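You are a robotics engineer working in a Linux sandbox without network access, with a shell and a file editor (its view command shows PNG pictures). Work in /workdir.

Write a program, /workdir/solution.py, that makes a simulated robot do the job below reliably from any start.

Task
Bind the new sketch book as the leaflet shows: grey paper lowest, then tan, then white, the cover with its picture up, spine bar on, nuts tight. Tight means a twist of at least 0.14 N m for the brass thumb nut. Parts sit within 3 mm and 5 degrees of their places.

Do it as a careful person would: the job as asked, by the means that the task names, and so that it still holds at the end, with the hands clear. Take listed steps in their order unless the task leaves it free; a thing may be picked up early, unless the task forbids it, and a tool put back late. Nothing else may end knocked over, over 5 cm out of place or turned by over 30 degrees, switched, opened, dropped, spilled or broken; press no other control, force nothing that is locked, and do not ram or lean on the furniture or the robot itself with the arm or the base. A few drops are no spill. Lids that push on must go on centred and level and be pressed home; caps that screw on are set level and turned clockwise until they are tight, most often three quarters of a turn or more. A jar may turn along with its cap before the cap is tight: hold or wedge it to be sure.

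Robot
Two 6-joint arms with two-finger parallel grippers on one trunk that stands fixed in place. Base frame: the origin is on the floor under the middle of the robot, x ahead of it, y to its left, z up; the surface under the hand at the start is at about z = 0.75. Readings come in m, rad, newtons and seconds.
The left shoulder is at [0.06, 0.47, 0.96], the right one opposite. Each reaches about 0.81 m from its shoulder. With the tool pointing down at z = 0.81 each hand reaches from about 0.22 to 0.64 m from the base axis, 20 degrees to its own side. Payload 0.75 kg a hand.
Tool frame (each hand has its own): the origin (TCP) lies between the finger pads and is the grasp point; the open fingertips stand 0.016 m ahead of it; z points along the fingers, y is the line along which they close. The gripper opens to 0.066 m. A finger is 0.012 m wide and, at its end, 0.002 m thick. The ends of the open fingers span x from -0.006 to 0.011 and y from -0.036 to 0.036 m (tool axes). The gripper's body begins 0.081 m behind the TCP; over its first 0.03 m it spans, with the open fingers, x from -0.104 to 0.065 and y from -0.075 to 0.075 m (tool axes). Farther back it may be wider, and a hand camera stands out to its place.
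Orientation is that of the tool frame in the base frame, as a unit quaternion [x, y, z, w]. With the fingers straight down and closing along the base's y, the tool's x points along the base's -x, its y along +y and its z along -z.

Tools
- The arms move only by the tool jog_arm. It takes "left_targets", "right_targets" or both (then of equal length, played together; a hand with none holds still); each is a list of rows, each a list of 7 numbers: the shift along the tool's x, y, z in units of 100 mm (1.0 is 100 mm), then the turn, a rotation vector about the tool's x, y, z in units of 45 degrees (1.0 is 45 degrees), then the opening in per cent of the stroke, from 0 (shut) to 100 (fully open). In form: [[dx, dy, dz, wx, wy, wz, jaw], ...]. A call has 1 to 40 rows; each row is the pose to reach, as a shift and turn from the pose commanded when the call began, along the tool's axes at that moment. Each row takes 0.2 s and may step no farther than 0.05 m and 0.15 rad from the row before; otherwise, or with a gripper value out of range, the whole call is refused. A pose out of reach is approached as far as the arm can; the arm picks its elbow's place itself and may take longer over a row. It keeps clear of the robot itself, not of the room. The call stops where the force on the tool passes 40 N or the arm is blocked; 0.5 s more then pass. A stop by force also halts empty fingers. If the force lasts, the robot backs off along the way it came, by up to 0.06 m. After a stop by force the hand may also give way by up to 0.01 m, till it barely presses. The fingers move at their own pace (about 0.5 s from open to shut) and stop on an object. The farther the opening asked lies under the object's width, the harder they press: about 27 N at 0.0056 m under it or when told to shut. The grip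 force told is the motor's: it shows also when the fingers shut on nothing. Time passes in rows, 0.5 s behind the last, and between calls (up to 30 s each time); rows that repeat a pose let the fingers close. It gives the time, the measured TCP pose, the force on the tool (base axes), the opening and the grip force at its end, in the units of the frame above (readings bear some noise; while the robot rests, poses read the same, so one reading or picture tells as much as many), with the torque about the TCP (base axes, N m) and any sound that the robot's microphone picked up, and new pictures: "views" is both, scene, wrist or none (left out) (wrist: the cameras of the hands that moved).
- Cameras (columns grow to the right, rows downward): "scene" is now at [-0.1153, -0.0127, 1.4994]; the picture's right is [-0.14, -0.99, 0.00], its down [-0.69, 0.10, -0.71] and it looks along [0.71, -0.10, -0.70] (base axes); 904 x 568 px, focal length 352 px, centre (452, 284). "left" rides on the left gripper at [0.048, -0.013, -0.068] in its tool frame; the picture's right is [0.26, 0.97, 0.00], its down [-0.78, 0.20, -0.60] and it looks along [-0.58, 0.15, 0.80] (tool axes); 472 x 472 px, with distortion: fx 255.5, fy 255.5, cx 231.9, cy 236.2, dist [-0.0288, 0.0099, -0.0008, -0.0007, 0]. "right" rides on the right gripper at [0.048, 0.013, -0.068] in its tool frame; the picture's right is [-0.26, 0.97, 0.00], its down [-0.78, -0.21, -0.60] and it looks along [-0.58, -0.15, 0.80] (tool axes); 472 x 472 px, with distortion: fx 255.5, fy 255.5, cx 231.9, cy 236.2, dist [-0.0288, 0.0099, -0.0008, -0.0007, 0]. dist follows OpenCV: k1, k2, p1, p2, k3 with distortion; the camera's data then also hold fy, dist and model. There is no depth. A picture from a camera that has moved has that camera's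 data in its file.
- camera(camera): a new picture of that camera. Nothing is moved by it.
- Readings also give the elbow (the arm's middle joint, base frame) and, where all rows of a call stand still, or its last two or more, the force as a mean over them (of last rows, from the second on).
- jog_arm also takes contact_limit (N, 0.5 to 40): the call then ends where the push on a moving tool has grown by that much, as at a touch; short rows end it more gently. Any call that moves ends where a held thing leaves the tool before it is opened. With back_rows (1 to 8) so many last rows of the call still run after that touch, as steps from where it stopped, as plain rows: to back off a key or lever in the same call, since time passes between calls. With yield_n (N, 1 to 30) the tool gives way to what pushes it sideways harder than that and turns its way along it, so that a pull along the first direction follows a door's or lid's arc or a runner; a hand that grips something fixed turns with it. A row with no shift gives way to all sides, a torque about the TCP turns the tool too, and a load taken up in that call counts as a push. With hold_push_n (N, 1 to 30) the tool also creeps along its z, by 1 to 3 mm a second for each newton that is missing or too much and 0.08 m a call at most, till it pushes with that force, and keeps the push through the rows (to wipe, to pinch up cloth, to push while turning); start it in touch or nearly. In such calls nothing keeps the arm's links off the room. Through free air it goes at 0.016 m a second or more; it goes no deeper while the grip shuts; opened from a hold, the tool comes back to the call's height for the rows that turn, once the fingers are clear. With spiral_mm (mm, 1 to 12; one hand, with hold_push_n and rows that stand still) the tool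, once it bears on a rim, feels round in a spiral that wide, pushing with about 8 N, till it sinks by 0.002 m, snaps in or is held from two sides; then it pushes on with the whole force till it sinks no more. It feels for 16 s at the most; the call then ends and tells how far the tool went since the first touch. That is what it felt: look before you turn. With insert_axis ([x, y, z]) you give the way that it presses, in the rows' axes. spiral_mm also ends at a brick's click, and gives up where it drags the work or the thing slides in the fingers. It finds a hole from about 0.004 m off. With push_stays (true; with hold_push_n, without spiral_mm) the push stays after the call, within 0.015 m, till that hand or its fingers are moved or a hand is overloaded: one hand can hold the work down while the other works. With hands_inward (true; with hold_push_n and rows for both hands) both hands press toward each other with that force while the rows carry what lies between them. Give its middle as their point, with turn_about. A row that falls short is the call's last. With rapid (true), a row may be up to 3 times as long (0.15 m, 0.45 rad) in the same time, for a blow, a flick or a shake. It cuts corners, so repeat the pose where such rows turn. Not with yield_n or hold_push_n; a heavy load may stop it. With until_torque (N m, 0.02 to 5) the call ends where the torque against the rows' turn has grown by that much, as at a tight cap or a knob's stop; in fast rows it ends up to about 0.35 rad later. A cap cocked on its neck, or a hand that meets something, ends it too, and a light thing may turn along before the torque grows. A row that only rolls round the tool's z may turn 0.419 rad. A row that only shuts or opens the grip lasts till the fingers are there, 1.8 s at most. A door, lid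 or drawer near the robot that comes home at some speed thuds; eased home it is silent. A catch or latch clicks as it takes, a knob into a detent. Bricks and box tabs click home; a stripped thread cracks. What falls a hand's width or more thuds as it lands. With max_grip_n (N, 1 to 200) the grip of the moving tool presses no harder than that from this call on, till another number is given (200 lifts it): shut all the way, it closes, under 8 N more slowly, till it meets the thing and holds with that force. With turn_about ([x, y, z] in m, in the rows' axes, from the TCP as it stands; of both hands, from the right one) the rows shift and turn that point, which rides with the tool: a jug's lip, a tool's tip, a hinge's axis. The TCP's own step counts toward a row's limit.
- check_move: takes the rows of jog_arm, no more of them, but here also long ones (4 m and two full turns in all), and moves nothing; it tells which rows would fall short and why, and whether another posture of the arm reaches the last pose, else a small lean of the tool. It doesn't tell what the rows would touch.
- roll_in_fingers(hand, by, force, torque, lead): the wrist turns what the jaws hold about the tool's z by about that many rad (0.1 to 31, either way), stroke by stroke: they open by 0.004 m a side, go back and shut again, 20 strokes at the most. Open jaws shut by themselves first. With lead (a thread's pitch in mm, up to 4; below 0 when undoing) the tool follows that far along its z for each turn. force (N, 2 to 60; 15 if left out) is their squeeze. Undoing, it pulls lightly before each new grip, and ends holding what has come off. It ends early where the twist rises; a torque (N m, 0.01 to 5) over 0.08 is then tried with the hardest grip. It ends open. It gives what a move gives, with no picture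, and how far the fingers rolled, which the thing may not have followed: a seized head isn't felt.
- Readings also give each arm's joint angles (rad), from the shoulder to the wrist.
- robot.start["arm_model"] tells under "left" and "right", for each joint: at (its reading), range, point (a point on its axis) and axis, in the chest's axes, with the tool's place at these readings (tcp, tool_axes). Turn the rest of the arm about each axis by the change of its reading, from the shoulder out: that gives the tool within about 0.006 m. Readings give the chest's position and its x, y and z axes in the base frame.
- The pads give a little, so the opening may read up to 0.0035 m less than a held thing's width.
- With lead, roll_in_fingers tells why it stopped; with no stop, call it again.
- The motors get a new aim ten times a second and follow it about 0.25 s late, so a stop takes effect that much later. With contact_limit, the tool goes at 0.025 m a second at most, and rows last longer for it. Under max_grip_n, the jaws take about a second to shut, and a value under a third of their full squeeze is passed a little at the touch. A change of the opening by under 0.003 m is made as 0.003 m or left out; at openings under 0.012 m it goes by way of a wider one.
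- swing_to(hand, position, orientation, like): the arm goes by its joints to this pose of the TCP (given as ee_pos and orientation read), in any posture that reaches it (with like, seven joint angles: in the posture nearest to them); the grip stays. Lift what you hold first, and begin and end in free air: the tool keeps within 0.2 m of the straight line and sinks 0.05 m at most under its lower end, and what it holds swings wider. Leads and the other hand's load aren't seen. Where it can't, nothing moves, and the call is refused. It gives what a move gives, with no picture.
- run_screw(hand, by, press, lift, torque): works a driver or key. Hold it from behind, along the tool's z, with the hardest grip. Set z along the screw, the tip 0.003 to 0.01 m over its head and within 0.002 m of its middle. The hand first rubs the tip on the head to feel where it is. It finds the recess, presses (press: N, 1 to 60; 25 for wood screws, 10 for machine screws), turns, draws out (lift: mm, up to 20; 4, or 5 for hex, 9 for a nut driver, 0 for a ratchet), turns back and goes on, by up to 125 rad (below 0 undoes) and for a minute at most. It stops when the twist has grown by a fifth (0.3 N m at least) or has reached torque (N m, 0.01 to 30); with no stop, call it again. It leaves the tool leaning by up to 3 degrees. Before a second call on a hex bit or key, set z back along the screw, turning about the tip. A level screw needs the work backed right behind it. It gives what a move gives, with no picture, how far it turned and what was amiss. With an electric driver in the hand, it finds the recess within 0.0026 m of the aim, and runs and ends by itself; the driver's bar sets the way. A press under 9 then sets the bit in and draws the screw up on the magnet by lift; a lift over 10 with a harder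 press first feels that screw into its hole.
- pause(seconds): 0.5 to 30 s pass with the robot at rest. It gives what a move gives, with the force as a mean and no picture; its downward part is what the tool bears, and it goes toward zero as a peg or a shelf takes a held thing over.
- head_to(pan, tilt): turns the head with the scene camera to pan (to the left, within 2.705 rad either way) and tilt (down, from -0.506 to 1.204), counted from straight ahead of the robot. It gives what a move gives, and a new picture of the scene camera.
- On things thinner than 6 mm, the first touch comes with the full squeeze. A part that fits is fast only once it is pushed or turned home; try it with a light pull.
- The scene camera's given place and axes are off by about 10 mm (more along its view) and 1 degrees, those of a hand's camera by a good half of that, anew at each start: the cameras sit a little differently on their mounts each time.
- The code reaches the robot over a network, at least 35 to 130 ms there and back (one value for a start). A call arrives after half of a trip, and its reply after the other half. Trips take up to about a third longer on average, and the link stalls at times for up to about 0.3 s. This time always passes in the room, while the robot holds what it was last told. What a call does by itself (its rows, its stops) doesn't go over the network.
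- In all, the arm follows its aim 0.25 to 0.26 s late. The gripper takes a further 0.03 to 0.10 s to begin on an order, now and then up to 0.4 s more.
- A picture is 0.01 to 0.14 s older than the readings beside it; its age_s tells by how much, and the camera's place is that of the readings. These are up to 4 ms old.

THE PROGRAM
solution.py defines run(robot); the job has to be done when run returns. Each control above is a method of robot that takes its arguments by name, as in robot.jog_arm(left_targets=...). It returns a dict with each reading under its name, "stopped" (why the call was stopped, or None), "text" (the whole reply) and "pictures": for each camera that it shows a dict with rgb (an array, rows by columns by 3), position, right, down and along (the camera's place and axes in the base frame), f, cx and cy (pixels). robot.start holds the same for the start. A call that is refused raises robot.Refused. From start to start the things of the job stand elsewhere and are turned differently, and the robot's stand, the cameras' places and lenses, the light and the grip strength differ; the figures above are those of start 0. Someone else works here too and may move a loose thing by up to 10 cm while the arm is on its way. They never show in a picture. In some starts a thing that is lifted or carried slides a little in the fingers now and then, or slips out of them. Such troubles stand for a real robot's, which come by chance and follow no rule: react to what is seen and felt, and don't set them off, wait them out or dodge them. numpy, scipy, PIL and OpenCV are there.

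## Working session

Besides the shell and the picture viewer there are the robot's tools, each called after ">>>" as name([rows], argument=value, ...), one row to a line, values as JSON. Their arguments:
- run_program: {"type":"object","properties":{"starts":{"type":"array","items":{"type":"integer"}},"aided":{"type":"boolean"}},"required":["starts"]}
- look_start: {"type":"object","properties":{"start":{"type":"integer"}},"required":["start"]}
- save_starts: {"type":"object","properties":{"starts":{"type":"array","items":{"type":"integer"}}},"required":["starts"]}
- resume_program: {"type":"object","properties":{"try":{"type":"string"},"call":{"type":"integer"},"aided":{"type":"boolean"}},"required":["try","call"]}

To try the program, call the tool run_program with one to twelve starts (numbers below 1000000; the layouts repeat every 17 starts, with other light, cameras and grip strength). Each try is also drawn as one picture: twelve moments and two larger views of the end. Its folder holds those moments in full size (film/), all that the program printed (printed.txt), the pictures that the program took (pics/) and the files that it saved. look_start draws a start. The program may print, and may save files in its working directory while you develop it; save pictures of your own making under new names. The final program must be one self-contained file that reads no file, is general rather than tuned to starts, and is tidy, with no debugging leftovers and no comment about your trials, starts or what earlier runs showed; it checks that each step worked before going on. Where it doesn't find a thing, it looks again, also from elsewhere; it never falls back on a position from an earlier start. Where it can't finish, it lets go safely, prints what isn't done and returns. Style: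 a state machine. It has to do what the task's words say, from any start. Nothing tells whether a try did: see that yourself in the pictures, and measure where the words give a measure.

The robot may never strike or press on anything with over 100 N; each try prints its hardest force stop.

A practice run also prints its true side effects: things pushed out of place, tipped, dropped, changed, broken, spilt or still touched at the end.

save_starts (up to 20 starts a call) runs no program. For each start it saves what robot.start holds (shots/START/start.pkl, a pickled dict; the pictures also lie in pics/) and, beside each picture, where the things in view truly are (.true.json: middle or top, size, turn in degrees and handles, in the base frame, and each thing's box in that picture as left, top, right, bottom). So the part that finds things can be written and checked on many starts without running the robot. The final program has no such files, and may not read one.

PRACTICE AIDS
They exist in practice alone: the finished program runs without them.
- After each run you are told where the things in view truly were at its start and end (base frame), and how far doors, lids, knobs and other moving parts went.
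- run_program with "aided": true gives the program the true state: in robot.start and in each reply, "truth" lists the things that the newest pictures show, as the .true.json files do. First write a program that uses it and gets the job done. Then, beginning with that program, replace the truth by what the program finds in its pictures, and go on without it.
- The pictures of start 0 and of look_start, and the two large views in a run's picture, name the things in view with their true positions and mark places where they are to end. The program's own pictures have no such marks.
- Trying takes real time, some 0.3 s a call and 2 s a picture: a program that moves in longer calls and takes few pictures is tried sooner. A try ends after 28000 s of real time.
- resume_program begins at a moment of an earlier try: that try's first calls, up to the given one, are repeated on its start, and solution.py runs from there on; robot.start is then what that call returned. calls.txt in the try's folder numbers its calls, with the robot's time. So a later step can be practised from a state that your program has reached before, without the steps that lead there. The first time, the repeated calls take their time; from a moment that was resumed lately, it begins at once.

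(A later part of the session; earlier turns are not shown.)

```bash
cd /workdir && cat src/d_model.py src/e_hand.py
```

```text
# ------------------------------------------------------------------ the kit
# The board's frame: origin on the board's top under the middle of the jig,
# x away from the robot, y towards the posts, z up.

WOOD, BEECH, WALNUT = (165, 148, 112), (160, 122, 88), (120, 82, 65)
DARK, BRASS, RUBBER = (50, 50, 56), (150, 115, 30), (45, 45, 45)

TABLE_Z, BACK_Z, WALL_Z, TIP_Z = -0.012, 0.027, 0.0315, 0.060
POST_X, POST_Y, POST_R, HOLE_R = (-0.047, 0.0, 0.047), 0.081, 0.0024, 0.0033
RACK_X, RACK_Z, SLOTS_Y = -0.010, 0.005, (-0.205, -0.250, -0.2935, -0.340)
RACK_PLAY = spread([0.002, 0.002, 0.003], [1, 0.7, 0.7])

BOARD = [
    block((-0.170, 0.350), (-0.385, 0.315), (TABLE_Z, 0), WOOD),
    block((-0.0762, 0.0762), (-0.0494, 0.1033), (0, 0.024), BEECH),
    block((-0.0763, 0.0763), (0.0955, 0.1037), (0.024, WALL_Z), BEECH),
    *(block((s * 0.0685, s * 0.0763), (-0.048, 0.1037), (0.024, WALL_Z), BEECH) for s in (-1, 1)),
    *(block((x - 0.005, x + 0.005), (0.150, 0.200), (0, 0.010), BEECH) for x in (-0.034, 0.014)),
]
TABLE = block((-0.20, 0.60), (-1.2, 0.6), (-0.04, TABLE_Z), (155, 162, 165))
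LEAFLET = Solid(shifted(0.155, -0.035) @ turned(Y, 23.5) @ shifted(0.001, 0, 0.145),
                (0.002, 0.42, 0.29), (195, 195, 198))
SURROUNDINGS = [
    TABLE, LEAFLET,
    *(block((x - 0.0067, x + 0.0067), (-0.3535, -0.1915), (0, 0.031), WALNUT) for x in (-0.0335, 0.0135)),
    # the jig's inner faces lie in shadow
    block((-0.0684, 0.0684), (0.0952, 0.0954), (0.024, WALL_Z), DARK),
    *(block((s * 0.0682, s * 0.0684), (-0.048, 0.0954), (0.024, WALL_Z), DARK) for s in (-1, 1)),
    block((-0.0684, 0.0684), (-0.048, 0.0954), (0.024, 0.0242), DARK),
]
BACK_COVER = block((-0.0675, 0.0675), (-0.095, 0.095), (0.024, BACK_Z), DARK)


def posts(low, high, places=POST_X):
    return [Solid(shifted(x, POST_Y, (low + high) / 2), (2 * POST_R, 2 * POST_R, high - low), BRASS, True)
            for x in places]


@dataclass
class Part:
    """A flat part with three holes. Its frame: origin under the middle hole, z up, x along the holes."""
    name: str
    size: tuple
    colour: tuple
    hole_y: float              # of the holes, from the part's middle
    grip: tuple = ()           # of the fingers on a plate: how far from its edge, and y from its holes

    @property
    def solid(self):
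        holes = tuple((x, self.hole_y, HOLE_R) for x in POST_X)
        return Solid(shifted(0, -self.hole_y, self.size[2] / 2), self.size, self.colour, holes=holes)

    @property
    def hold(self):
        """The tool's pose on a plate: by its faces, at the edge that is nearest to the robot."""
        way = rot(Z * -63 * DEG) @ Y
        return pose((self.grip[0] - self.size[0] / 2, self.grip[1], self.size[2] / 2), np.c_[np.cross(Z, way), Z, way])

    def in_rack(self, slot_y):
        above_foot = self.size[1] / 2 - self.hole_y
        return shifted(RACK_X, slot_y - self.size[2] / 2, RACK_Z + above_foot) @ turned(X, -90)


GREY = Part("grey paper", (0.131, 0.186, 0.005), (130, 132, 140), 0.079, (0.016, -0.125))
TAN = Part("tan paper", (0.131, 0.186, 0.005), (170, 138, 88), 0.079, (0.016, -0.125))
WHITE = Part("white paper", (0.131, 0.186, 0.005), (195, 195, 193), 0.079, (0.016, -0.125))
COVER = Part("front cover", (0.135, 0.190, 0.003), DARK, 0.081, (0.036, -0.126))
BAR = Part("spine bar", (0.135, 0.024, 0.008), WALNUT, 0.0)
PICTURE = block((-0.0357, 0.0357), (-0.1435, -0.0434), (0.003, 0.0034), (190, 200, 210))    # in the cover's frame
PLATES = (GREY, TAN, WHITE, COVER)
PARTS = (*PLATES, BAR)

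# The nut's frame: origin in its middle, z towards its closed top.
NUT = [Solid(shifted(z=0.0021), (0.0198, 0.0198, 0.0076), BRASS, True, ((0, 0, 0.0094),)),
       Solid(shifted(z=-0.00385), (0.0128, 0.0128, 0.0043), BRASS, True, ((0, 0, 0.0028),))]
NUT_RESTS = {0: 0.006, 40: 0.009, 85: 0.010, 180: 0.006}    # how a nut can lie: its lean -> height of its middle


class Finger:
    """One finger in the tool's frame, as a convex solid with three edges that show well."""
    CORNERS = np.array([[0.0092, 0, 0.016], [-0.0006, 0, 0.016], [-0.0189, 0.0049, -0.035],
                        [0.0092, 0.002, 0.016], [0.0149, 0.0139, -0.012], [0.0200, 0.0246, -0.037],
                        [0.0200, 0.0051, -0.037], [-0.0189, 0.0246, -0.035]])
    round, colour = False, RUBBER

    def __init__(self, corners):
        self.corners = corners

    @classmethod
    def pair(cls, width):
        return [cls((cls.CORNERS + [0, width / 2, 0]) * [1, side, 1]) for side in (-1, 1)]

    def at(self, T):
        return Finger(apply(T, self.corners))

    def hit(self, rays):
        planes = ConvexHull(self.corners).equations
        towards = rays @ planes[:, :3].T + 1e-12
        reach = -planes[:, 3] / towards
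        depth = np.where(towards < 0, reach, 0).max(1)
        depth[depth > np.where(towards > 0, reach, np.inf).min(1)] = np.inf
        return depth, np.zeros_like(rays)

    def outline(self, eye, step=0.0005):
        points, ways = [], []
        for a, b in self.corners[[[0, 1], [1, 2], [3, 4]]]:
            s = np.arange(2 * step, norm(b - a) - 2 * step, step)
            points.append(a + s[:, None] * unit(b - a))
            ways.append(np.tile(unit(b - a) * step, (len(s), 1)))
        return np.vstack(points), np.vstack(ways), np.zeros(sum(map(len, points)), bool)


@functools.cache
def hand_skin(width):
    """Points on the outside of the fingers, the camera, the gripper's body and the wrist, in the tool's frame."""
    share = np.linspace(0, 1, 12)[:, None]
    points = [a + share * (b - a) for finger in Finger.pair(width)
              for a, b in itertools.combinations(finger.corners, 2)]
    for x, y, z in (((-0.025, 0.025), width / 2 + 0.03, (-0.055, -0.045)),
                    ((-0.03, 0.03), width / 2 + 0.04, (-0.081, -0.06)),
                    ((0.03, 0.065), 0.03, (-0.111, -0.057)), ((-0.04, 0.04), 0.075, (-0.111, -0.081)),
                    ((-0.108, 0), 0.04, (-0.17, -0.078)), ((-0.14, -0.11), 0.04, (-0.18, -0.10)),
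                    ((-0.04, 0.04), 0.04, (-0.24, -0.111))):
        axes = [np.linspace(low, high, 2 + int((high - low) / 0.012)) for low, high in (x, (-y, y), z)]
        points.append(np.stack(np.meshgrid(*axes), -1).reshape(-1, 3))
    return np.vstack(points)


# ------------------------------------------------------------------ the arms

UPPER_ARM, FOREARM, WRIST = np.array([0.05955, 0, 0.3]), 0.3, 0.1998
LOW = np.array([-3.0, -1.78, 0.06, -3.0, -1.80, -3.0])
HIGH = np.array([3.0, 1.20, 3.05, 3.0, 2.15, 3.0])
ADAPTATION = np.array([0.3, 0.5, 0.5, 0.2, 0.2, 0.2])
REACH = 0.588      # from the shoulder to the wrist, short of the stretched arm
STROKE = 0.066
FELL_SHORT = "out of reach"      # in the robot's reply
DOWN = turned(Y, 180)
WRIST_DOWN = np.array([0, 0, 1.5, 0, 1.5, 0])            # the posture for work from above
WRIST_UP = np.array([0.8, 0, 2.5, 1.0, -0.6, -0.6])      # the right arm's posture with a plate


class Trouble(Exception):
    """A step didn't work."""


def forward(q):
    """The tool's pose from the shoulder."""
    upper = rot(Z * q[0]) @ rot(Y * q[1])
    fore = upper @ rot(Y * q[2])
    R = fore @ rot(Z * q[3]) @ rot(Y * q[4]) @ rot(Z * q[5])
    return pose(upper @ UPPER_ARM + fore[:, 2] * FOREARM + R[:, 2] * WRIST, R)


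def backward(T, near):
    """The joint angles for a pose from the shoulder, elbow up, or None."""
    w = T[:3, 3] - T[:3, 2] * WRIST
    upper, kink = norm(UPPER_ARM), math.atan2(UPPER_ARM[0], UPPER_ARM[2])
    cosine = (w @ w - upper ** 2 - FOREARM ** 2) / (2 * upper * FOREARM)
    if abs(cosine) > 0.995:
        return None
    bend = math.acos(cosine)
    waist = math.atan2(w[1], w[0])
    lift = (math.atan2(norm(w[:2]), w[2]) - kink
            - math.atan2(FOREARM * math.sin(bend), upper + FOREARM * cosine))
    M = (rot(Z * waist) @ rot(Y * (lift + bend + kink))).T @ T[:3, :3]
    both = [np.array([waist, lift, bend + kink, math.atan2(s * M[1, 2], s * M[0, 2]),
                      s * math.acos(np.clip(M[2, 2], -1, 1)), math.atan2(s * M[2, 1], -s * M[2, 0])])
            for s in (1, -1)]
    return min(both, key=lambda q: np.abs(q - near)[:5].sum())


def loads(q):
    """Lever arms of the arm's weight at the shoulder, the elbow and the wrist."""
    wrist = forward(q)[:2, 2] @ [math.cos(q[0]), math.sin(q[0])]
    elbow = 0.3 * math.sin(q[1] + q[2]) + 0.06 * wrist
    return np.array([0.474 * math.sin(q[1] + 0.196) + elbow, elbow, wrist])


def dead_band(q):
    """By how much a resting joint's command exceeds its reading: the middle and half the width."""
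    shoulder, elbow, _ = loads(q)
    return (np.array([0, -0.037 * shoulder - 0.003, -0.017 * elbow, 0, 0, 0]),
            np.array([0.0025, 0.005 + 0.024 * abs(shoulder), 0.003 + 0.008 * abs(elbow), 0.002, 0.003, 0.003]))


def between(A, B, step, turn):
    """Poses along the straight way from A to B, without A."""
    twist = to_twist(inv(A) @ B)
    n = max(1, math.ceil(max(norm(twist[:3]) / step, norm(twist[3:]) / turn)))
    return [A @ from_twist(twist * k / n) for k in range(1, n + 1)]


class Link:
    """The robot with its newest readings."""

    def __init__(self, robot):
        self.robot, self.now = robot, dict(robot.start)

    def call(self, name, **arguments):
        try:
            reply = getattr(self.robot, name)(**arguments)
        except self.robot.Refused as refusal:
            raise Trouble(f"{name} was refused: {refusal}")
        self.now.update(reply)
        return reply

    def view(self, camera):
        return View(self.call("camera", camera=camera)["pictures"][camera])


class Hand:
    """One arm. It is moved in the board's frame and learns its own errors from its camera.

    The errors are a Kalman filter's state: the joints' offsets, their sag, the
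    board's place and the camera's seat.
    """
    JOINTS, SAG, BOARD, SEAT = slice(0, 6), slice(6, 9), slice(9, 15), slice(15, 21)

    def __init__(self, link, side):
        self.link, self.side = link, side
        s = 1 if side == "left" else -1
        self.signs = np.array([-s, 1, 1, -s, 1, -s])
        self.shoulder = shifted(0.06, 0.47 * s, 0.96)
        along, right = np.array([-0.5764, 0.153 * s, 0.8027]), np.array([0.2562 * s, 0.9666, 0])
        self.seat = pose((0.0476, -0.0127 * s, -0.068), upright(np.c_[right, np.cross(along, right), along]))
        self.opening = self.width       # what the fingers are told with every move
        self.forget_command()
        self.start_afresh()

    def start_afresh(self):
        self.board, self.errors = np.eye(4), np.zeros(21)
        self.lost = 0                   # pictures in a row in which it hasn't found the board
        self.doubt = np.diag(np.r_[np.array([0.5, 0.7, 0.7, 1.2, 1.2, 3.5, 0.5, 0.5, 0.3]) * DEG,
                                   0.015, 0.015, 0.003, np.array([0.15, 0.15, 1.2]) * DEG,
                                   0.004, 0.004, 0.006, np.full(3, 0.35 * DEG)] ** 2)

    # ---- where it is

    @property
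    def angles(self):
        return np.array(self.link.now[self.side + "_joint angles"])[[0, 1, 3, 4, 5, 6]] * self.signs

    @property
    def width(self):
        return self.link.now[self.side + "_grip_width"]

    @property
    def jaw(self):
        return float(np.clip(self.opening / STROKE * 100, 0, 100))

    def holds(self, width, within=0.003):
        return (self.link.now[self.side + "_finger_force"] > 3
                and abs(self.width + 0.0007 - width) < min(within, width * 0.6))

    @property
    def twist(self):
        """The torque with which the tool turns something clockwise."""
        return -self.tool[:3, 2] @ self.link.now[self.side + "_torque"]

    def bent(self, q, errors):
        return errors[self.JOINTS] + np.insert(errors[self.SAG] * loads(q), [0, 2, 3], 0)

    def root(self, errors):
        return inv(self.board @ from_twist(errors[self.BOARD])) @ self.shoulder

    def tool_at(self, q, errors):
        return self.root(errors) @ forward(q + self.bent(q, errors))

    @property
    def tool(self):
        return self.tool_at(self.angles, self.errors)

    @property
    def mount(self):
        return self.seat @ from_twist(self.errors[self.SEAT])

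    @property
    def camera(self):
        return self.tool @ self.mount

    def solve(self, T, near=WRIST_DOWN, roll=None):
        """The readings at which the tool truly has the pose T (but for its roll, if given), or None."""
        q = backward(inv(self.root(self.errors)) @ T, near)
        if q is None:
            return None
        q = q - self.bent(q, self.errors)
        q[5] = (q[5] + math.pi) % (2 * math.pi) - math.pi if roll is None else roll
        return q if (q > LOW).all() and (q < HIGH).all() else None

    def stretch(self, T):
        """How far the wrist is from the shoulder with the tool at T."""
        return norm(T[:3, 3] - T[:3, 2] * WRIST - self.root(self.errors)[:3, 3])

    def within_reach(self, T):
        """The pose T, leaning back towards the shoulder as far as the arm needs."""
        axis = unit(np.cross(T[:3, 3] - self.root(self.errors)[:3, 3], Z))
        leaning = (pose(T[:3, 3], rot(axis * degrees * DEG) @ T[:3, :3]) for degrees in range(45))
        return next((U for U in leaning if self.stretch(U) < REACH), T)

    def outwards(self, place):
        """The heading from the shoulder to a place, in degrees."""
        x, y = place[:2] - self.root(self.errors)[:2, 3]
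        return math.atan2(y, x) / DEG

    def fits(self, T, obstacles, width, room=0.0015):
        """Whether the arm reaches T from above and the hand has room there."""
        q = self.solve(T)
        if self.stretch(T) > REACH or q is None or np.minimum(q - LOW, HIGH - q)[3:].min() < 0.3:
            return False
        points = apply(T, hand_skin(width))
        return all(solid.distance(points).min() > room for solid in obstacles)

    # ---- what it sees

    def look(self):
        view = self.link.view(self.side)
        view.pose = self.camera
        for finger in placed(inv(self.mount), Finger.pair(self.width)):
            corners = finger.corners[:, :2] / np.maximum(finger.corners[:, 2:], 0.004) * view.focal + view.centre
            tip = corners[:2].mean(0)
            outline = np.vstack([corners, tip + 4 * (corners[[2, 5]] - tip)])
            cv2.fillConvexPoly(view.mask, cv2.convexHull(outline.astype(np.int32)), 1)
        view.mask = cv2.dilate(view.mask, np.ones((9, 9), np.uint8))
        return view

    def _slopes(self, predict):
        T = predict(self.errors)
        return T, np.array([to_twist(inv(T) @ predict(self.errors + 1e-5 * e)) / 1e-5 for e in np.eye(21)]).T

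    def _learn(self, view, model, others, predict, samples, least):
        """Locates a model whose pose in the camera's frame depends on the errors, and updates these."""
        guess, J = self._slopes(predict)
        noise = spread(0.0003, 0.05) ** 2
        fit = locate(view, model, others, guess, np.linalg.cholesky(2 * J @ self.doubt @ J.T + 5 * noise), samples)
        if fit.share < least or fit.count < 40:
            return None
        before, information = self.errors.copy(), fit.information @ inv(np.eye(6) + noise @ fit.information)
        for _ in range(2):
            T, J = self._slopes(predict)
            doubt = inv(inv(self.doubt) + J.T @ information @ J)
            miss = to_twist(inv(T) @ fit.place) + J @ (self.errors - before)
            self.errors = before + doubt @ J.T @ information @ miss
        self.doubt = doubt
        return fit

    def learn_seat(self, view, scenery):
        """Finds the camera's seat from the fingers' edges."""
        mask, view.mask = view.mask, np.zeros_like(view.mask)
        fit = self._learn(view, Finger.pair(self.width), placed(inv(view.pose), scenery),
                          lambda errors: inv(self.seat @ from_twist(errors[self.SEAT])), 3000, 0.6)
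        view.mask = mask
        return fit is not None

    def learn_place(self, view, model, scenery, samples=600):
        """Finds the hand's true pose from a picture of things whose place on the board is known."""
        q, camera, doubt = self.angles, view.pose, self.doubt.copy()

        def predict(errors):
            return inv(self.tool_at(q, errors) @ self.seat @ from_twist(errors[self.SEAT])) @ camera

        for samples, least in ((samples, 0.4), (4000, 0.55)):
            fit = self._learn(view, placed(inv(camera), model), placed(inv(camera), scenery), predict, samples, least)
            if fit:
                view.pose, self.lost = camera @ inv(fit.place), 0
                return
            self.doubt_board(0.01)
        self.doubt = doubt
        self.lost += 1

    def doubt_board(self, shift):
        """Allows for the loose board having been pushed."""
        self.doubt[self.BOARD, self.BOARD] += np.diag([shift, shift, 0, 0, 0, 2 * shift]) ** 2

    # ---- how it moves

    def row(self, q):
        """A joint command as a row, which counts from the last command."""
        twist = to_twist(inv(forward(self.command)) @ forward(q))
        return [*map(float, twist * np.repeat([10, 4 / math.pi], 3)), self.jaw]

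    def allowed(self, poses):
        """Whether the robot would come down to all these poses. It keeps the arm well clear of its own body."""
        path = [self.solve(T, self.angles) for T in poses]
        if any(q is None for q in path):
            return False
        rows = [self.row(q + sum(dead_band(q))) for q in path]
        return "every row is in reach" in self.link.call("check_move", **{self.side + "_targets": rows})["text"]

    def play(self, commands):
        """Sends joint commands as rows. Returns why the move was stopped or fell short, or None."""
        path = [self.command]
        for q in commands:
            for n in itertools.count(1):
                leg = np.linspace(path[-1], q, n + 1)
                steps = np.array([to_twist(inv(forward(a)) @ forward(b)) for a, b in zip(leg, leg[1:])])
                if max(norm(steps[:, :3], axis=1).max() / 0.045, norm(steps[:, 3:], axis=1).max() / 0.135,
                       np.abs(leg[1] - leg[0]).max() / 0.2) <= 1:
                    break
            path += list(leg[1:])
        amiss = None
        for first in range(1, len(path), 40):
            chunk = path[first:first + 40]
            reply = self.link.call("jog_arm", **{self.side + "_targets": [self.row(q) for q in chunk]})
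            self.doubt[self.JOINTS, self.JOINTS] += np.diag(
                np.minimum(np.abs(chunk[-1] - self.command), 0.1) * 0.02) ** 2
            self.command = chunk[-1]
            if reply["stopped"] or FELL_SHORT in reply["text"]:
                self.forget_command()
                amiss = reply["stopped"] or FELL_SHORT
            if reply["stopped"]:
                break
        return amiss

    def forget_command(self):
        """Reckons the robot's command anew from the readings, after the robot has changed it by itself."""
        self.command = self.angles + dead_band(self.angles)[0]
        self.long_moves = 0
        self.slack = np.zeros((2, 6))      # what each joint needs beyond its dead band, going down and going up

    def drive(self, path):
        """Goes through joint angles, with each command set beyond the joint's friction."""
        travel = np.ptp([self.angles, *path], axis=0)
        self.slack *= np.exp(-travel / 0.3)
        commands, last, lead, way = [], self.angles, self.command - self.angles, np.zeros(6, int)
        for q in path:
            moves = np.abs(q - last) > 0.0014
            way = np.where(moves, np.sign(q - last), way).astype(int)
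            middle, half = dead_band(q)
            lead = np.where(way == 0, lead, middle + way * half + np.where(way > 0, *self.slack[::-1]))
            last = np.where(moves, q, last)
            commands.append(last + lead)
        amiss = self.play(commands)
        if amiss:
            return amiss
        short = (last - self.angles) * (way != 0)
        if np.abs(short).max() > 0.1:
            self.forget_command()
        elif travel.max() > 0.15:
            self.long_moves += 1
            drift = short * max(0.15, 1 / (self.long_moves + 0.3))
            self.command, short = self.command - drift, short - drift
        self.slack = np.clip(self.slack + short * np.where([way < 0, way > 0], ADAPTATION, 0.2), -0.015, 0.015)
        return None

    def plan(self, poses, step, whole=True):
        path = [self.angles]
        for here, goal in zip([self.tool, *poses], poses):
            for T in between(here, goal, step, step * 3.3):
                q = self.solve(T, path[-1])
                if q is None and whole:
                    raise Trouble(f"the {self.side} hand can't reach {np.round(T[:3, 3], 3)}")
                path += [] if q is None else [q]
        return path[1:]

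    def swing(self, T):
        """Moves the tool straight to T, while the last joint takes the way that its range leaves."""
        here, path, end = self.tool, [self.angles], self.solve(T)
        if end is None:
            raise Trouble(f"the {self.side} hand can't reach {np.round(T[:3, 3], 3)}")
        bend = unit(np.cross(here[:3, 2], T[:3, 2])) * math.acos(np.clip(here[:3, 2] @ T[:3, 2], -1, 1))
        way = T[:3, 3] - here[:3, 3]
        n = math.ceil(max(norm(way) / 0.035, (norm(bend) + abs(end[5] - path[0][5])) / 0.12, 1))
        for s in np.arange(1, n + 1) / n:
            U = pose(here[:3, 3] + s * way, rot(s * bend) @ here[:3, :3])
            q = self.solve(U, WRIST_DOWN, (1 - s) * path[0][5] + s * end[5])
            path += [] if q is None else [q]
        self.go(path[1:])

    def go(self, path):
        amiss = self.drive(path)
        if amiss not in (None, FELL_SHORT):
            raise Trouble(f"the {self.side} arm was stopped: {amiss}")

    def move(self, *poses, step=0.035):
        """Moves the tool along straight lines through poses."""
        self.go(self.plan(poses, step))

    def withdraw(self, *poses, step=0.02):
        """As move, but only as far as the arm reaches."""
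        self.go(self.plan(poses, step, whole=False))

    def settle(self, T, within=0.001, tries=3):
        """Corrects the pose until the tool is at T."""
        for _ in range(tries):
            miss = to_twist(inv(self.tool) @ T)
            if norm(miss[:3]) < within and norm(miss[3:]) < 8 * within:
                return
            self.move(T, step=0.01)

    def lower(self, T, within, tries=4):
        """Comes down to T and corrects the pose sideways, but never upwards."""
        for _ in range(tries):
            self.move(shifted(z=np.clip(self.tool[2, 3] - T[2, 3], -0.002, 0)) @ T, step=0.008)
            miss = (self.tool - T)[:3, 3]
            if norm(miss[:2]) < within and -0.004 < miss[2] < 0.002:
                return

    def lean_down(self, shoulder, elbow, rows=1):
        """Sets two resting joints' commands, in halves of their dead bands, so that the hand doesn't creep upwards."""
        command, (middle, half) = self.command.copy(), dead_band(self.angles)
        command[1:3] = (self.angles + middle)[1:3] + half[1:3] * [shoulder, elbow]
        self.play([command] * rows)

    def roll(self, angle, step=0.4):
        """Turns the last joint alone."""
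        n = math.ceil(abs(angle) / step)
        rows = [[0, 0, 0, 0, 0, float(angle * k / n * 4 / math.pi), self.jaw] for k in range(1, n + 1)]
        self.command = self.command + [0, 0, 0, 0, 0, angle]
        if self.link.call("jog_arm", **{self.side + "_targets": rows})["stopped"]:
            self.forget_command()

    def grip(self, opening, rows=3):
        self.opening = opening
        self.play([self.command] * rows)
```

```bash
cd /workdir && cat src/f_search.py src/g_bench.py
```

```text
# ------------------------------------------------------------------ searching

def brassiness(rgb):
    """About 0.25 for brass and under 0.1 for wood, whatever the brightness."""
    return (rgb[..., 1] - rgb[..., 2]) / (rgb.sum(-1) + 15)


def matt_colours(view, pixels):
    """Red, green and blue at a grid of pixels, with the lamp's white reflections on brass painted over."""
    rgb = view.rgb.astype(np.float32)
    brass = brassiness(rgb) > 0.15
    brightest = cv2.blur(rgb, (5, 5)).max((0, 1))
    _, labels, boxes, _ = cv2.connectedComponentsWithStats(
        (rgb > brightest * [0.92, 0.85, 0.2]).all(2).astype(np.uint8))
    for k in np.flatnonzero((boxes[:, 4] > 20) & (boxes[:, 4] < 6000)):
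        glare = labels == k
        if brass[cv2.dilate(glare.astype(np.uint8), np.ones((7, 7))) > glare].mean() > 0.15:
            rgb[glare] = BRASS
    return cv2.remap(cv2.GaussianBlur(rgb, (0, 0), 1), pixels.astype(np.float32), None, cv2.INTER_LINEAR)


class Plan:
    """The work area as a picture shows it, redrawn from above at some height over whatever lies there."""
    CELL = 0.003
    PLACES = np.stack(np.meshgrid(np.arange(-0.21, 0.30, CELL), np.arange(-0.15, 0.52, CELL), indexing="ij"), -1)

    def __init__(self, view, scenery, height):
        z = np.maximum(ground([solid for solid in scenery if solid is not LEAFLET], self.PLACES), TABLE_Z)
        self.points = np.dstack([self.PLACES, z.reshape(self.PLACES.shape[:2]) + height])
        seen = apply(inv(view.pose), self.points)
        pixels = view.project(seen)
        self.shown = view.shows(pixels) & (seen[..., 2] > 0.02)
        depth, behind, _ = cast(placed(inv(view.pose), scenery), seen[self.shown], Z)
        rgb = matt_colours(view, pixels)
        wood = rgb[self.shown][(behind == WOOD).all(1)]
        self.shown[self.shown] = depth > 1
        self.rgb = rgb * (WOOD / np.median(wood, 0) if len(wood) > 100 else 1)

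    def tint(self, weights, low, high):
        """From 0 to 1 as a mix of red, green and blue grows from low to high, whatever the brightness."""
        return np.clip((self.rgb @ weights / (self.rgb.sum(2) + 15) - low) / (high - low), 0, 1) * self.shown

    def match(self, likeness, length, width, degrees=0):
        """How well a patch of this size, with nothing alike around it, fits at each cell."""
        reach = np.arange(-30, 31) * self.CELL
        local = np.stack(np.meshgrid(reach, reach, indexing="ij"), -1) @ turned(Z, degrees)[:2, :2]
        beyond = (np.abs(local) - [length / 2, width / 2]).max(2)
        inside, around = beyond < 0, (beyond > 0.006) & (beyond < 0.015)
        return cv2.filter2D(likeness, -1, inside / inside.sum() - around / around.sum(), borderType=cv2.BORDER_CONSTANT)


def spot_nuts(view, scenery):
    """Where a picture shows brass things of a nut's size."""
    plan = Plan(view, scenery, 0.007)
    brass = plan.tint([0, 1, -1], 0.11, 0.19)
    count, labels = cv2.connectedComponents((plan.match(brass, 0.016, 0.016) > 0.55).astype(np.uint8))
    spots = [plan.points[labels == k].mean(0) for k in range(1, count)]
    return [np.average(plan.points, (0, 1),
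                       (brass * (norm(plan.PLACES - p[:2], axis=2) < 0.018))[..., None].repeat(3, 2))
            for p in spots]


def spot_bar(view, scenery):
    """The bar's pose as a picture shows it, or None."""
    plan = Plan(view, scenery, 0.008)
    on_jig = np.abs(plan.points[..., 2] - 0.0375) < 0.0125
    walnut = plan.tint([1, -1, 0], 0.055, 0.09) * (plan.rgb.sum(2) < 0.8 * sum(WOOD)) * ~on_jig
    ways = range(-90, 90, 6)
    scores = np.array([plan.match(walnut, *BAR.size[:2], degrees) for degrees in ways])
    way, *cell = np.unravel_index(scores.argmax(), scores.shape)
    if scores.max() < 0.4:
        return None
    guess = shifted(*plan.PLACES[tuple(cell)]) @ turned(Z, ways[way])
    under = ground(scenery, apply(guess, np.outer(np.linspace(-0.06, 0.06, 25), X))[:, :2]).max()
    fit = find(view, [BAR.solid], scenery, shifted(z=under) @ guess, spread([0.008, 0.005, 0.002], [1, 2, 3]), 2000)
    return fit.place if fit.share > 0.5 else None


def find_nut(view, scenery, guess, doubt=0.002, degrees=0, samples=0):
    """Fits a nut that may have shifted and turned on what it lies on."""
    sigma = adjoint(pose(R=guess[:3, :3].T)) @ spread([doubt, doubt, 0.0007], [0, 0, degrees])
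    return find(view, NUT, scenery, guess, sigma, samples, 3)


def shows_hole(view, T):
    """Whether the underside of a nut at T is dark in its middle."""
    a = np.arange(0, 2 * math.pi, 0.5)
    middle, ring = (view.colours(view.project(apply(inv(view.pose) @ T,
                                                    np.c_[r * np.cos(a), r * np.sin(a), 0 * a - 0.006])))
                    for r in (0.001, 0.005))
    return np.median(middle[:, 0]) < 0.6 * np.percentile(ring[:, 0], 30)


def resting_nut(sights, scenery):
    """A nut's pose from two sights of it, each a picture and a spot; None where they disagree."""
    eyes = np.array([view.pose[:3, 3] for view, _ in sights])
    rays = unit(np.array([spot for _, spot in sights]) - eyes)
    nearest = eyes + np.linalg.lstsq((rays * [[1], [-1]]).T, eyes[1] - eyes[0], rcond=None)[0][:, None] * rays
    middle = nearest.mean(0)
    floors = ground(scenery, middle[:2] + 0.004 * np.array([[0, 0], [1, 0], [-1, 0], [0, 1], [0, -1]]))
    floor = floors[np.abs(middle[2] - 0.008 - floors).argmin()]
    if norm(nearest[0] - nearest[1]) > 0.005 or abs(middle[2] - 0.008 - floor) > 0.012:
        return None
    options = []
    for tilt, height in NUT_RESTS.items():
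        starts = eyes + rays * (floor + height - eyes[:, 2:]) / rays[:, 2:]
        for way in range(0, 360, 30) if tilt % 180 else [0]:
            fits = [find_nut(view, scenery, shifted(*p) @ turned(Z, way) @ turned(Y, tilt),
                             0.002, 10 * bool(tilt % 180))
                    for (view, _), p in zip(sights, starts)]
            merit = np.mean([fit.merit for fit in fits]) + 0.03 * (tilt == 0)
            if tilt == 180:
                merit += 0.8 * np.mean([shows_hole(view, fit.place) for (view, _), fit in zip(sights, fits)]) - 0.3
            options.append((merit, pose(np.mean([fit.place[:3, 3] for fit in fits], 0),
                                        upright(sum(fit.place[:3, :3] for fit in fits)))))
    merit, T = max(options, key=lambda option: option[0])
    say('rest', {t: round(max(m for m, U in options if abs(lean(U) - t) < 3), 2) for t in NUT_RESTS}, (T[:3, 3] * 1000).round(1), T[:3, 2].round(2), 'tri', (middle * 1000).round(1))
    return T if merit > 0.45 else None


def read_rack(view, scenery):
    """Which plate stands in which slot, by the colours of their near edges: name -> pose. None if that isn't plain."""
    colours = []
    for y in SLOTS_Y:
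        fit, part = max(((find(view, [part.solid], scenery, part.in_rack(y), RACK_PLAY, 300), part) for part in PLATES),
                        key=lambda pair: pair[0].merit)
        edge = np.linspace([-part.size[0] / 2, -0.16, part.size[2] / 2],
                           [-part.size[0] / 2, -0.04, part.size[2] / 2], 30)
        pixels = view.project(apply(inv(view.pose) @ fit.place, edge))
        if fit.share < 0.3 or view.shows(pixels).sum() < 5:
            return None
        colours.append(np.median(view.colours(pixels)[view.shows(pixels)], 0))
        say('slot', part.name, round(fit.share, 2), colours[-1].round(), view.shows(pixels).sum())
    brightness, _, yellow = np.array(colours).T
    tan = np.argmax(yellow / (brightness + 30))
    cover, grey, white = (slot for slot in np.argsort(brightness) if slot != tan)
    if brightness[white] < 1.15 * brightness[grey] or brightness[grey] < 1.3 * brightness[cover]:
        return None
    return {part.name: part.in_rack(SLOTS_Y[slot]) for part, slot in zip(PLATES, (grey, tan, white, cover))}


def shows_colour(view, scenery, colour, rather_than):
    """Whether the top of the book is more like one colour than like another, next to the posts."""
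    plan = Plan(view, scenery, 0.001)
    beside = plan.shown & (np.abs(plan.PLACES - [0, POST_Y - 0.02]) < [0.05, 0.012]).all(2)
    if not beside.any():
        return False
    seen = np.median(plan.rgb[beside], 0)
    say('colour', seen.round(), [round(norm(OPPONENT @ np.log(seen / c)), 2) for c in (colour, rather_than)])
    return norm(OPPONENT @ np.log(seen / colour)) < norm(OPPONENT @ np.log(seen / rather_than))


def shows_picture(view, cover):
    """Whether the cover at a pose has its light picture on the side that is seen."""
    grid = np.stack(np.meshgrid(np.linspace(-0.025, 0.025, 7),
                                np.linspace(-0.004, 0.004, 3), [0.003]), -1).reshape(-1, 3)
    picture, margin = (np.median(view.colours(view.project(apply(inv(view.pose) @ cover @ shifted(y=y), grid)))[:, 0])
                       for y in (-0.06, -0.025))
    say('picture', picture, margin)
    return picture > 1.5 * margin


def shows_brass(view, T):
    """Whether a picture has the colour of brass where a nut at T would be."""
    a = np.arange(0, 2 * math.pi, 0.3)
    top = apply(inv(view.pose) @ T, np.c_[0.007 * np.cos(a), 0.007 * np.sin(a), 0 * a + 0.006])
    return np.median(brassiness(matt_colours(view, view.project(top[None])))) > 0.12


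def nut_on_post(view, scenery, guess, doubt, least):
    """The pose of an upright nut near a guess; None if less than a share of it shows there."""
    fit = find(view, NUT, scenery, guess, spread([doubt, doubt, 0.002], 0), 600, 3)
    say('  post', tw(inv(guess) @ fit.place), round(fit.share, 2), shows_brass(view, fit.place))
    near = norm((fit.place - guess)[:2, 3]) < 0.006
    return fit.place if fit.share > least and near and shows_brass(view, fit.place) else None


# ------------------------------------------------------------------ the work

SEATED_Z, ON_TIP_Z = 0.0596, 0.0643    # of a nut's middle: about to bear on the bar, and just set on its post


class Bench:
    """What is known of the work: where things are, and how far the book has got."""

    def __init__(self):
        self.book = np.eye(4)      # the back cover's pose
        self.rack = {part.name: part.in_rack(y) for part, y in zip(PLATES, SLOTS_Y)}    # the plates that stand there
        self.stack = [BACK_COVER]  # the book's parts so far, lowest first, in the book's frame
        self.spots = []            # where loose nuts were last seen
        self.heights = {}          # posts that bear a nut: x -> the nut's height
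        self.firm = Counter()      # post -> strokes in which its nut has taken the full twist
        self.post = None           # the post that is being worked on

    @property
    def part(self):
        """The flat part that comes next; None when all are on."""
        return (*PARTS, None)[len(self.stack) - 1]

    @property
    def stack_z(self):
        return BACK_Z + sum(part.size[2] for part in PARTS[:len(self.stack) - 1])

    @property
    def free_posts(self):
        return [x for x in POST_X if x not in self.heights]

    def on_post(self, x, height):
        return self.book @ shifted(x, POST_Y, height)

    # ---- solids in the book's frame

    def tips(self):
        return posts(max(self.stack_z, TIP_Z - 0.012), TIP_Z - 0.0005, self.free_posts)

    def picture(self):
        """The cover's picture, once the cover lies on the book."""
        return [PICTURE.at(cover.place @ inv(COVER.solid.place)) for cover in self.stack[len(PLATES):len(PLATES) + 1]]

    def nuts(self):
        """The nuts on the posts that aren't being worked on."""
        return [solid.at(shifted(x, POST_Y, z)) for x, z in self.heights.items() if x != self.post for solid in NUT]

    def surface(self):
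        """What shows of the book from above and can't swivel on the posts unseen."""
        return self.stack[-1:] + self.tips() + (self.picture() if self.part else self.nuts())

    # ---- solids in the board's frame

    def rack_solids(self, but=None):
        return [part.solid.at(self.rack[part.name]) for part in PLATES if part.name in self.rack and part is not but]

    def movable(self, but=None):
        book = self.stack + self.picture() + posts(BACK_Z, TIP_Z - 0.001) + self.nuts()
        return placed(self.book, book) + self.rack_solids(but)

    def scenery(self, but=None):
        return BOARD + SURROUNDINGS + self.movable(but)

    def obstacles(self, but=None):
        """The scenery with the loose nuts, but for the one at a place."""
        others = [p for p in self.spots if but is None or norm(p[:2] - but[:2]) > 0.015]
        return self.scenery() + [Solid(pose(p), (0.022, 0.022, 0.022), BRASS, True) for p in others]

    def off_ground(self, T, width, gap=0.002):
        """The tool's pose T, raised as far as the fingertips need to stay off what is under them."""
        tips = apply(T, np.vstack([finger.corners[:2] for w in (width, min(width, 0.02)) for finger in Finger.pair(w)]))
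        return shifted(z=max(0, (ground(self.scenery(), tips[:, :2]) + gap - tips[:, 2]).max())) @ T

    def hidden(self, spot, eye):
        """The share of a nut at a spot that the scenery hides from an eye."""
        rays = spot + 0.009 * np.array([X, -X, Y, -Y]) - 0.002 * Z - eye
        return np.mean(cast(placed(pose(-eye), self.scenery()), rays, Z)[0] < 1)

    # ---- measuring; `extra` are further solids in the picture

    def bearings(self, hand, samples=600, extra=(), landmarks=(), trust_book=True):
        """A picture from a hand, which also corrects the hand's idea of where it is."""
        view, book = hand.look(), placed(self.book, self.surface()) if trust_book else []
        hand.learn_place(view, BOARD + book + list(landmarks), SURROUNDINGS + self.movable() + list(extra), samples)
        say('   not placed') if hand.lost else None
        return view

    def loose_nuts(self, view):
        """Where a picture shows nuts that aren't on the posts."""
        return [p for p in spot_nuts(view, self.scenery())
                if all(norm(p[:2] - self.on_post(x, 0)[:2, 3]) > (0.011 if x in self.heights else 0.005)
                       for x in POST_X)]

    def fit_book(self, view, model, others, searches, play, spacing):
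        """The best fit of some of the book's solids in ever wider searches. But for play, it slides along y only."""
        others, fits = BOARD + SURROUNDINGS + self.rack_solids() + others, []
        for doubt, samples in searches:
            sigma = adjoint(shifted(0, POST_Y)) @ spread([0.001 * play, doubt, 0], [0, 0, 0.5 * play])
            fits.append(find(view, model, others, self.book, sigma, samples, spacing))
            if fits[-1].share > 0.6:
                break
        return max(fits, key=lambda fit: fit.merit)

    def find_book(self, view, extra=(), play=1.0):
        """Measures the book's pose by its top and its posts."""
        others = placed(self.book, self.stack[:-1]) + list(extra)
        fit = self.fit_book(view, self.surface(), others, ((0.002, 600), (0.015, 3000)), play, 5)
        if fit.share > 0.3:
            self.book = fit.place
        say('book', tw(self.book), round(fit.share, 2))

    def follow_book(self, view, extra):
        """Corrects the book's pose where a hand may have dragged it a little."""
        fit = self.fit_book(view, self.surface(), placed(self.book, self.stack[:-1]) + extra, ((0.0015, 300),), 0, 4)
        say('follow', tw(inv(self.book) @ fit.place), round(fit.share, 2), fit.count)
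        if fit.share > 0.65:
            self.book = fit.place

    def find_posts(self, view, extra=()):
        """Measures the book's pose by the tips of its posts."""
        others = placed(self.book, self.stack) + list(extra)
        fit = self.fit_book(view, self.tips(), others, ((0.001, 300), (0.005, 2000)), 0.75, 3)
        if fit.share > 0.4:
            self.book = fit.place
        say('posts', tw(self.book), round(fit.share, 2))
```

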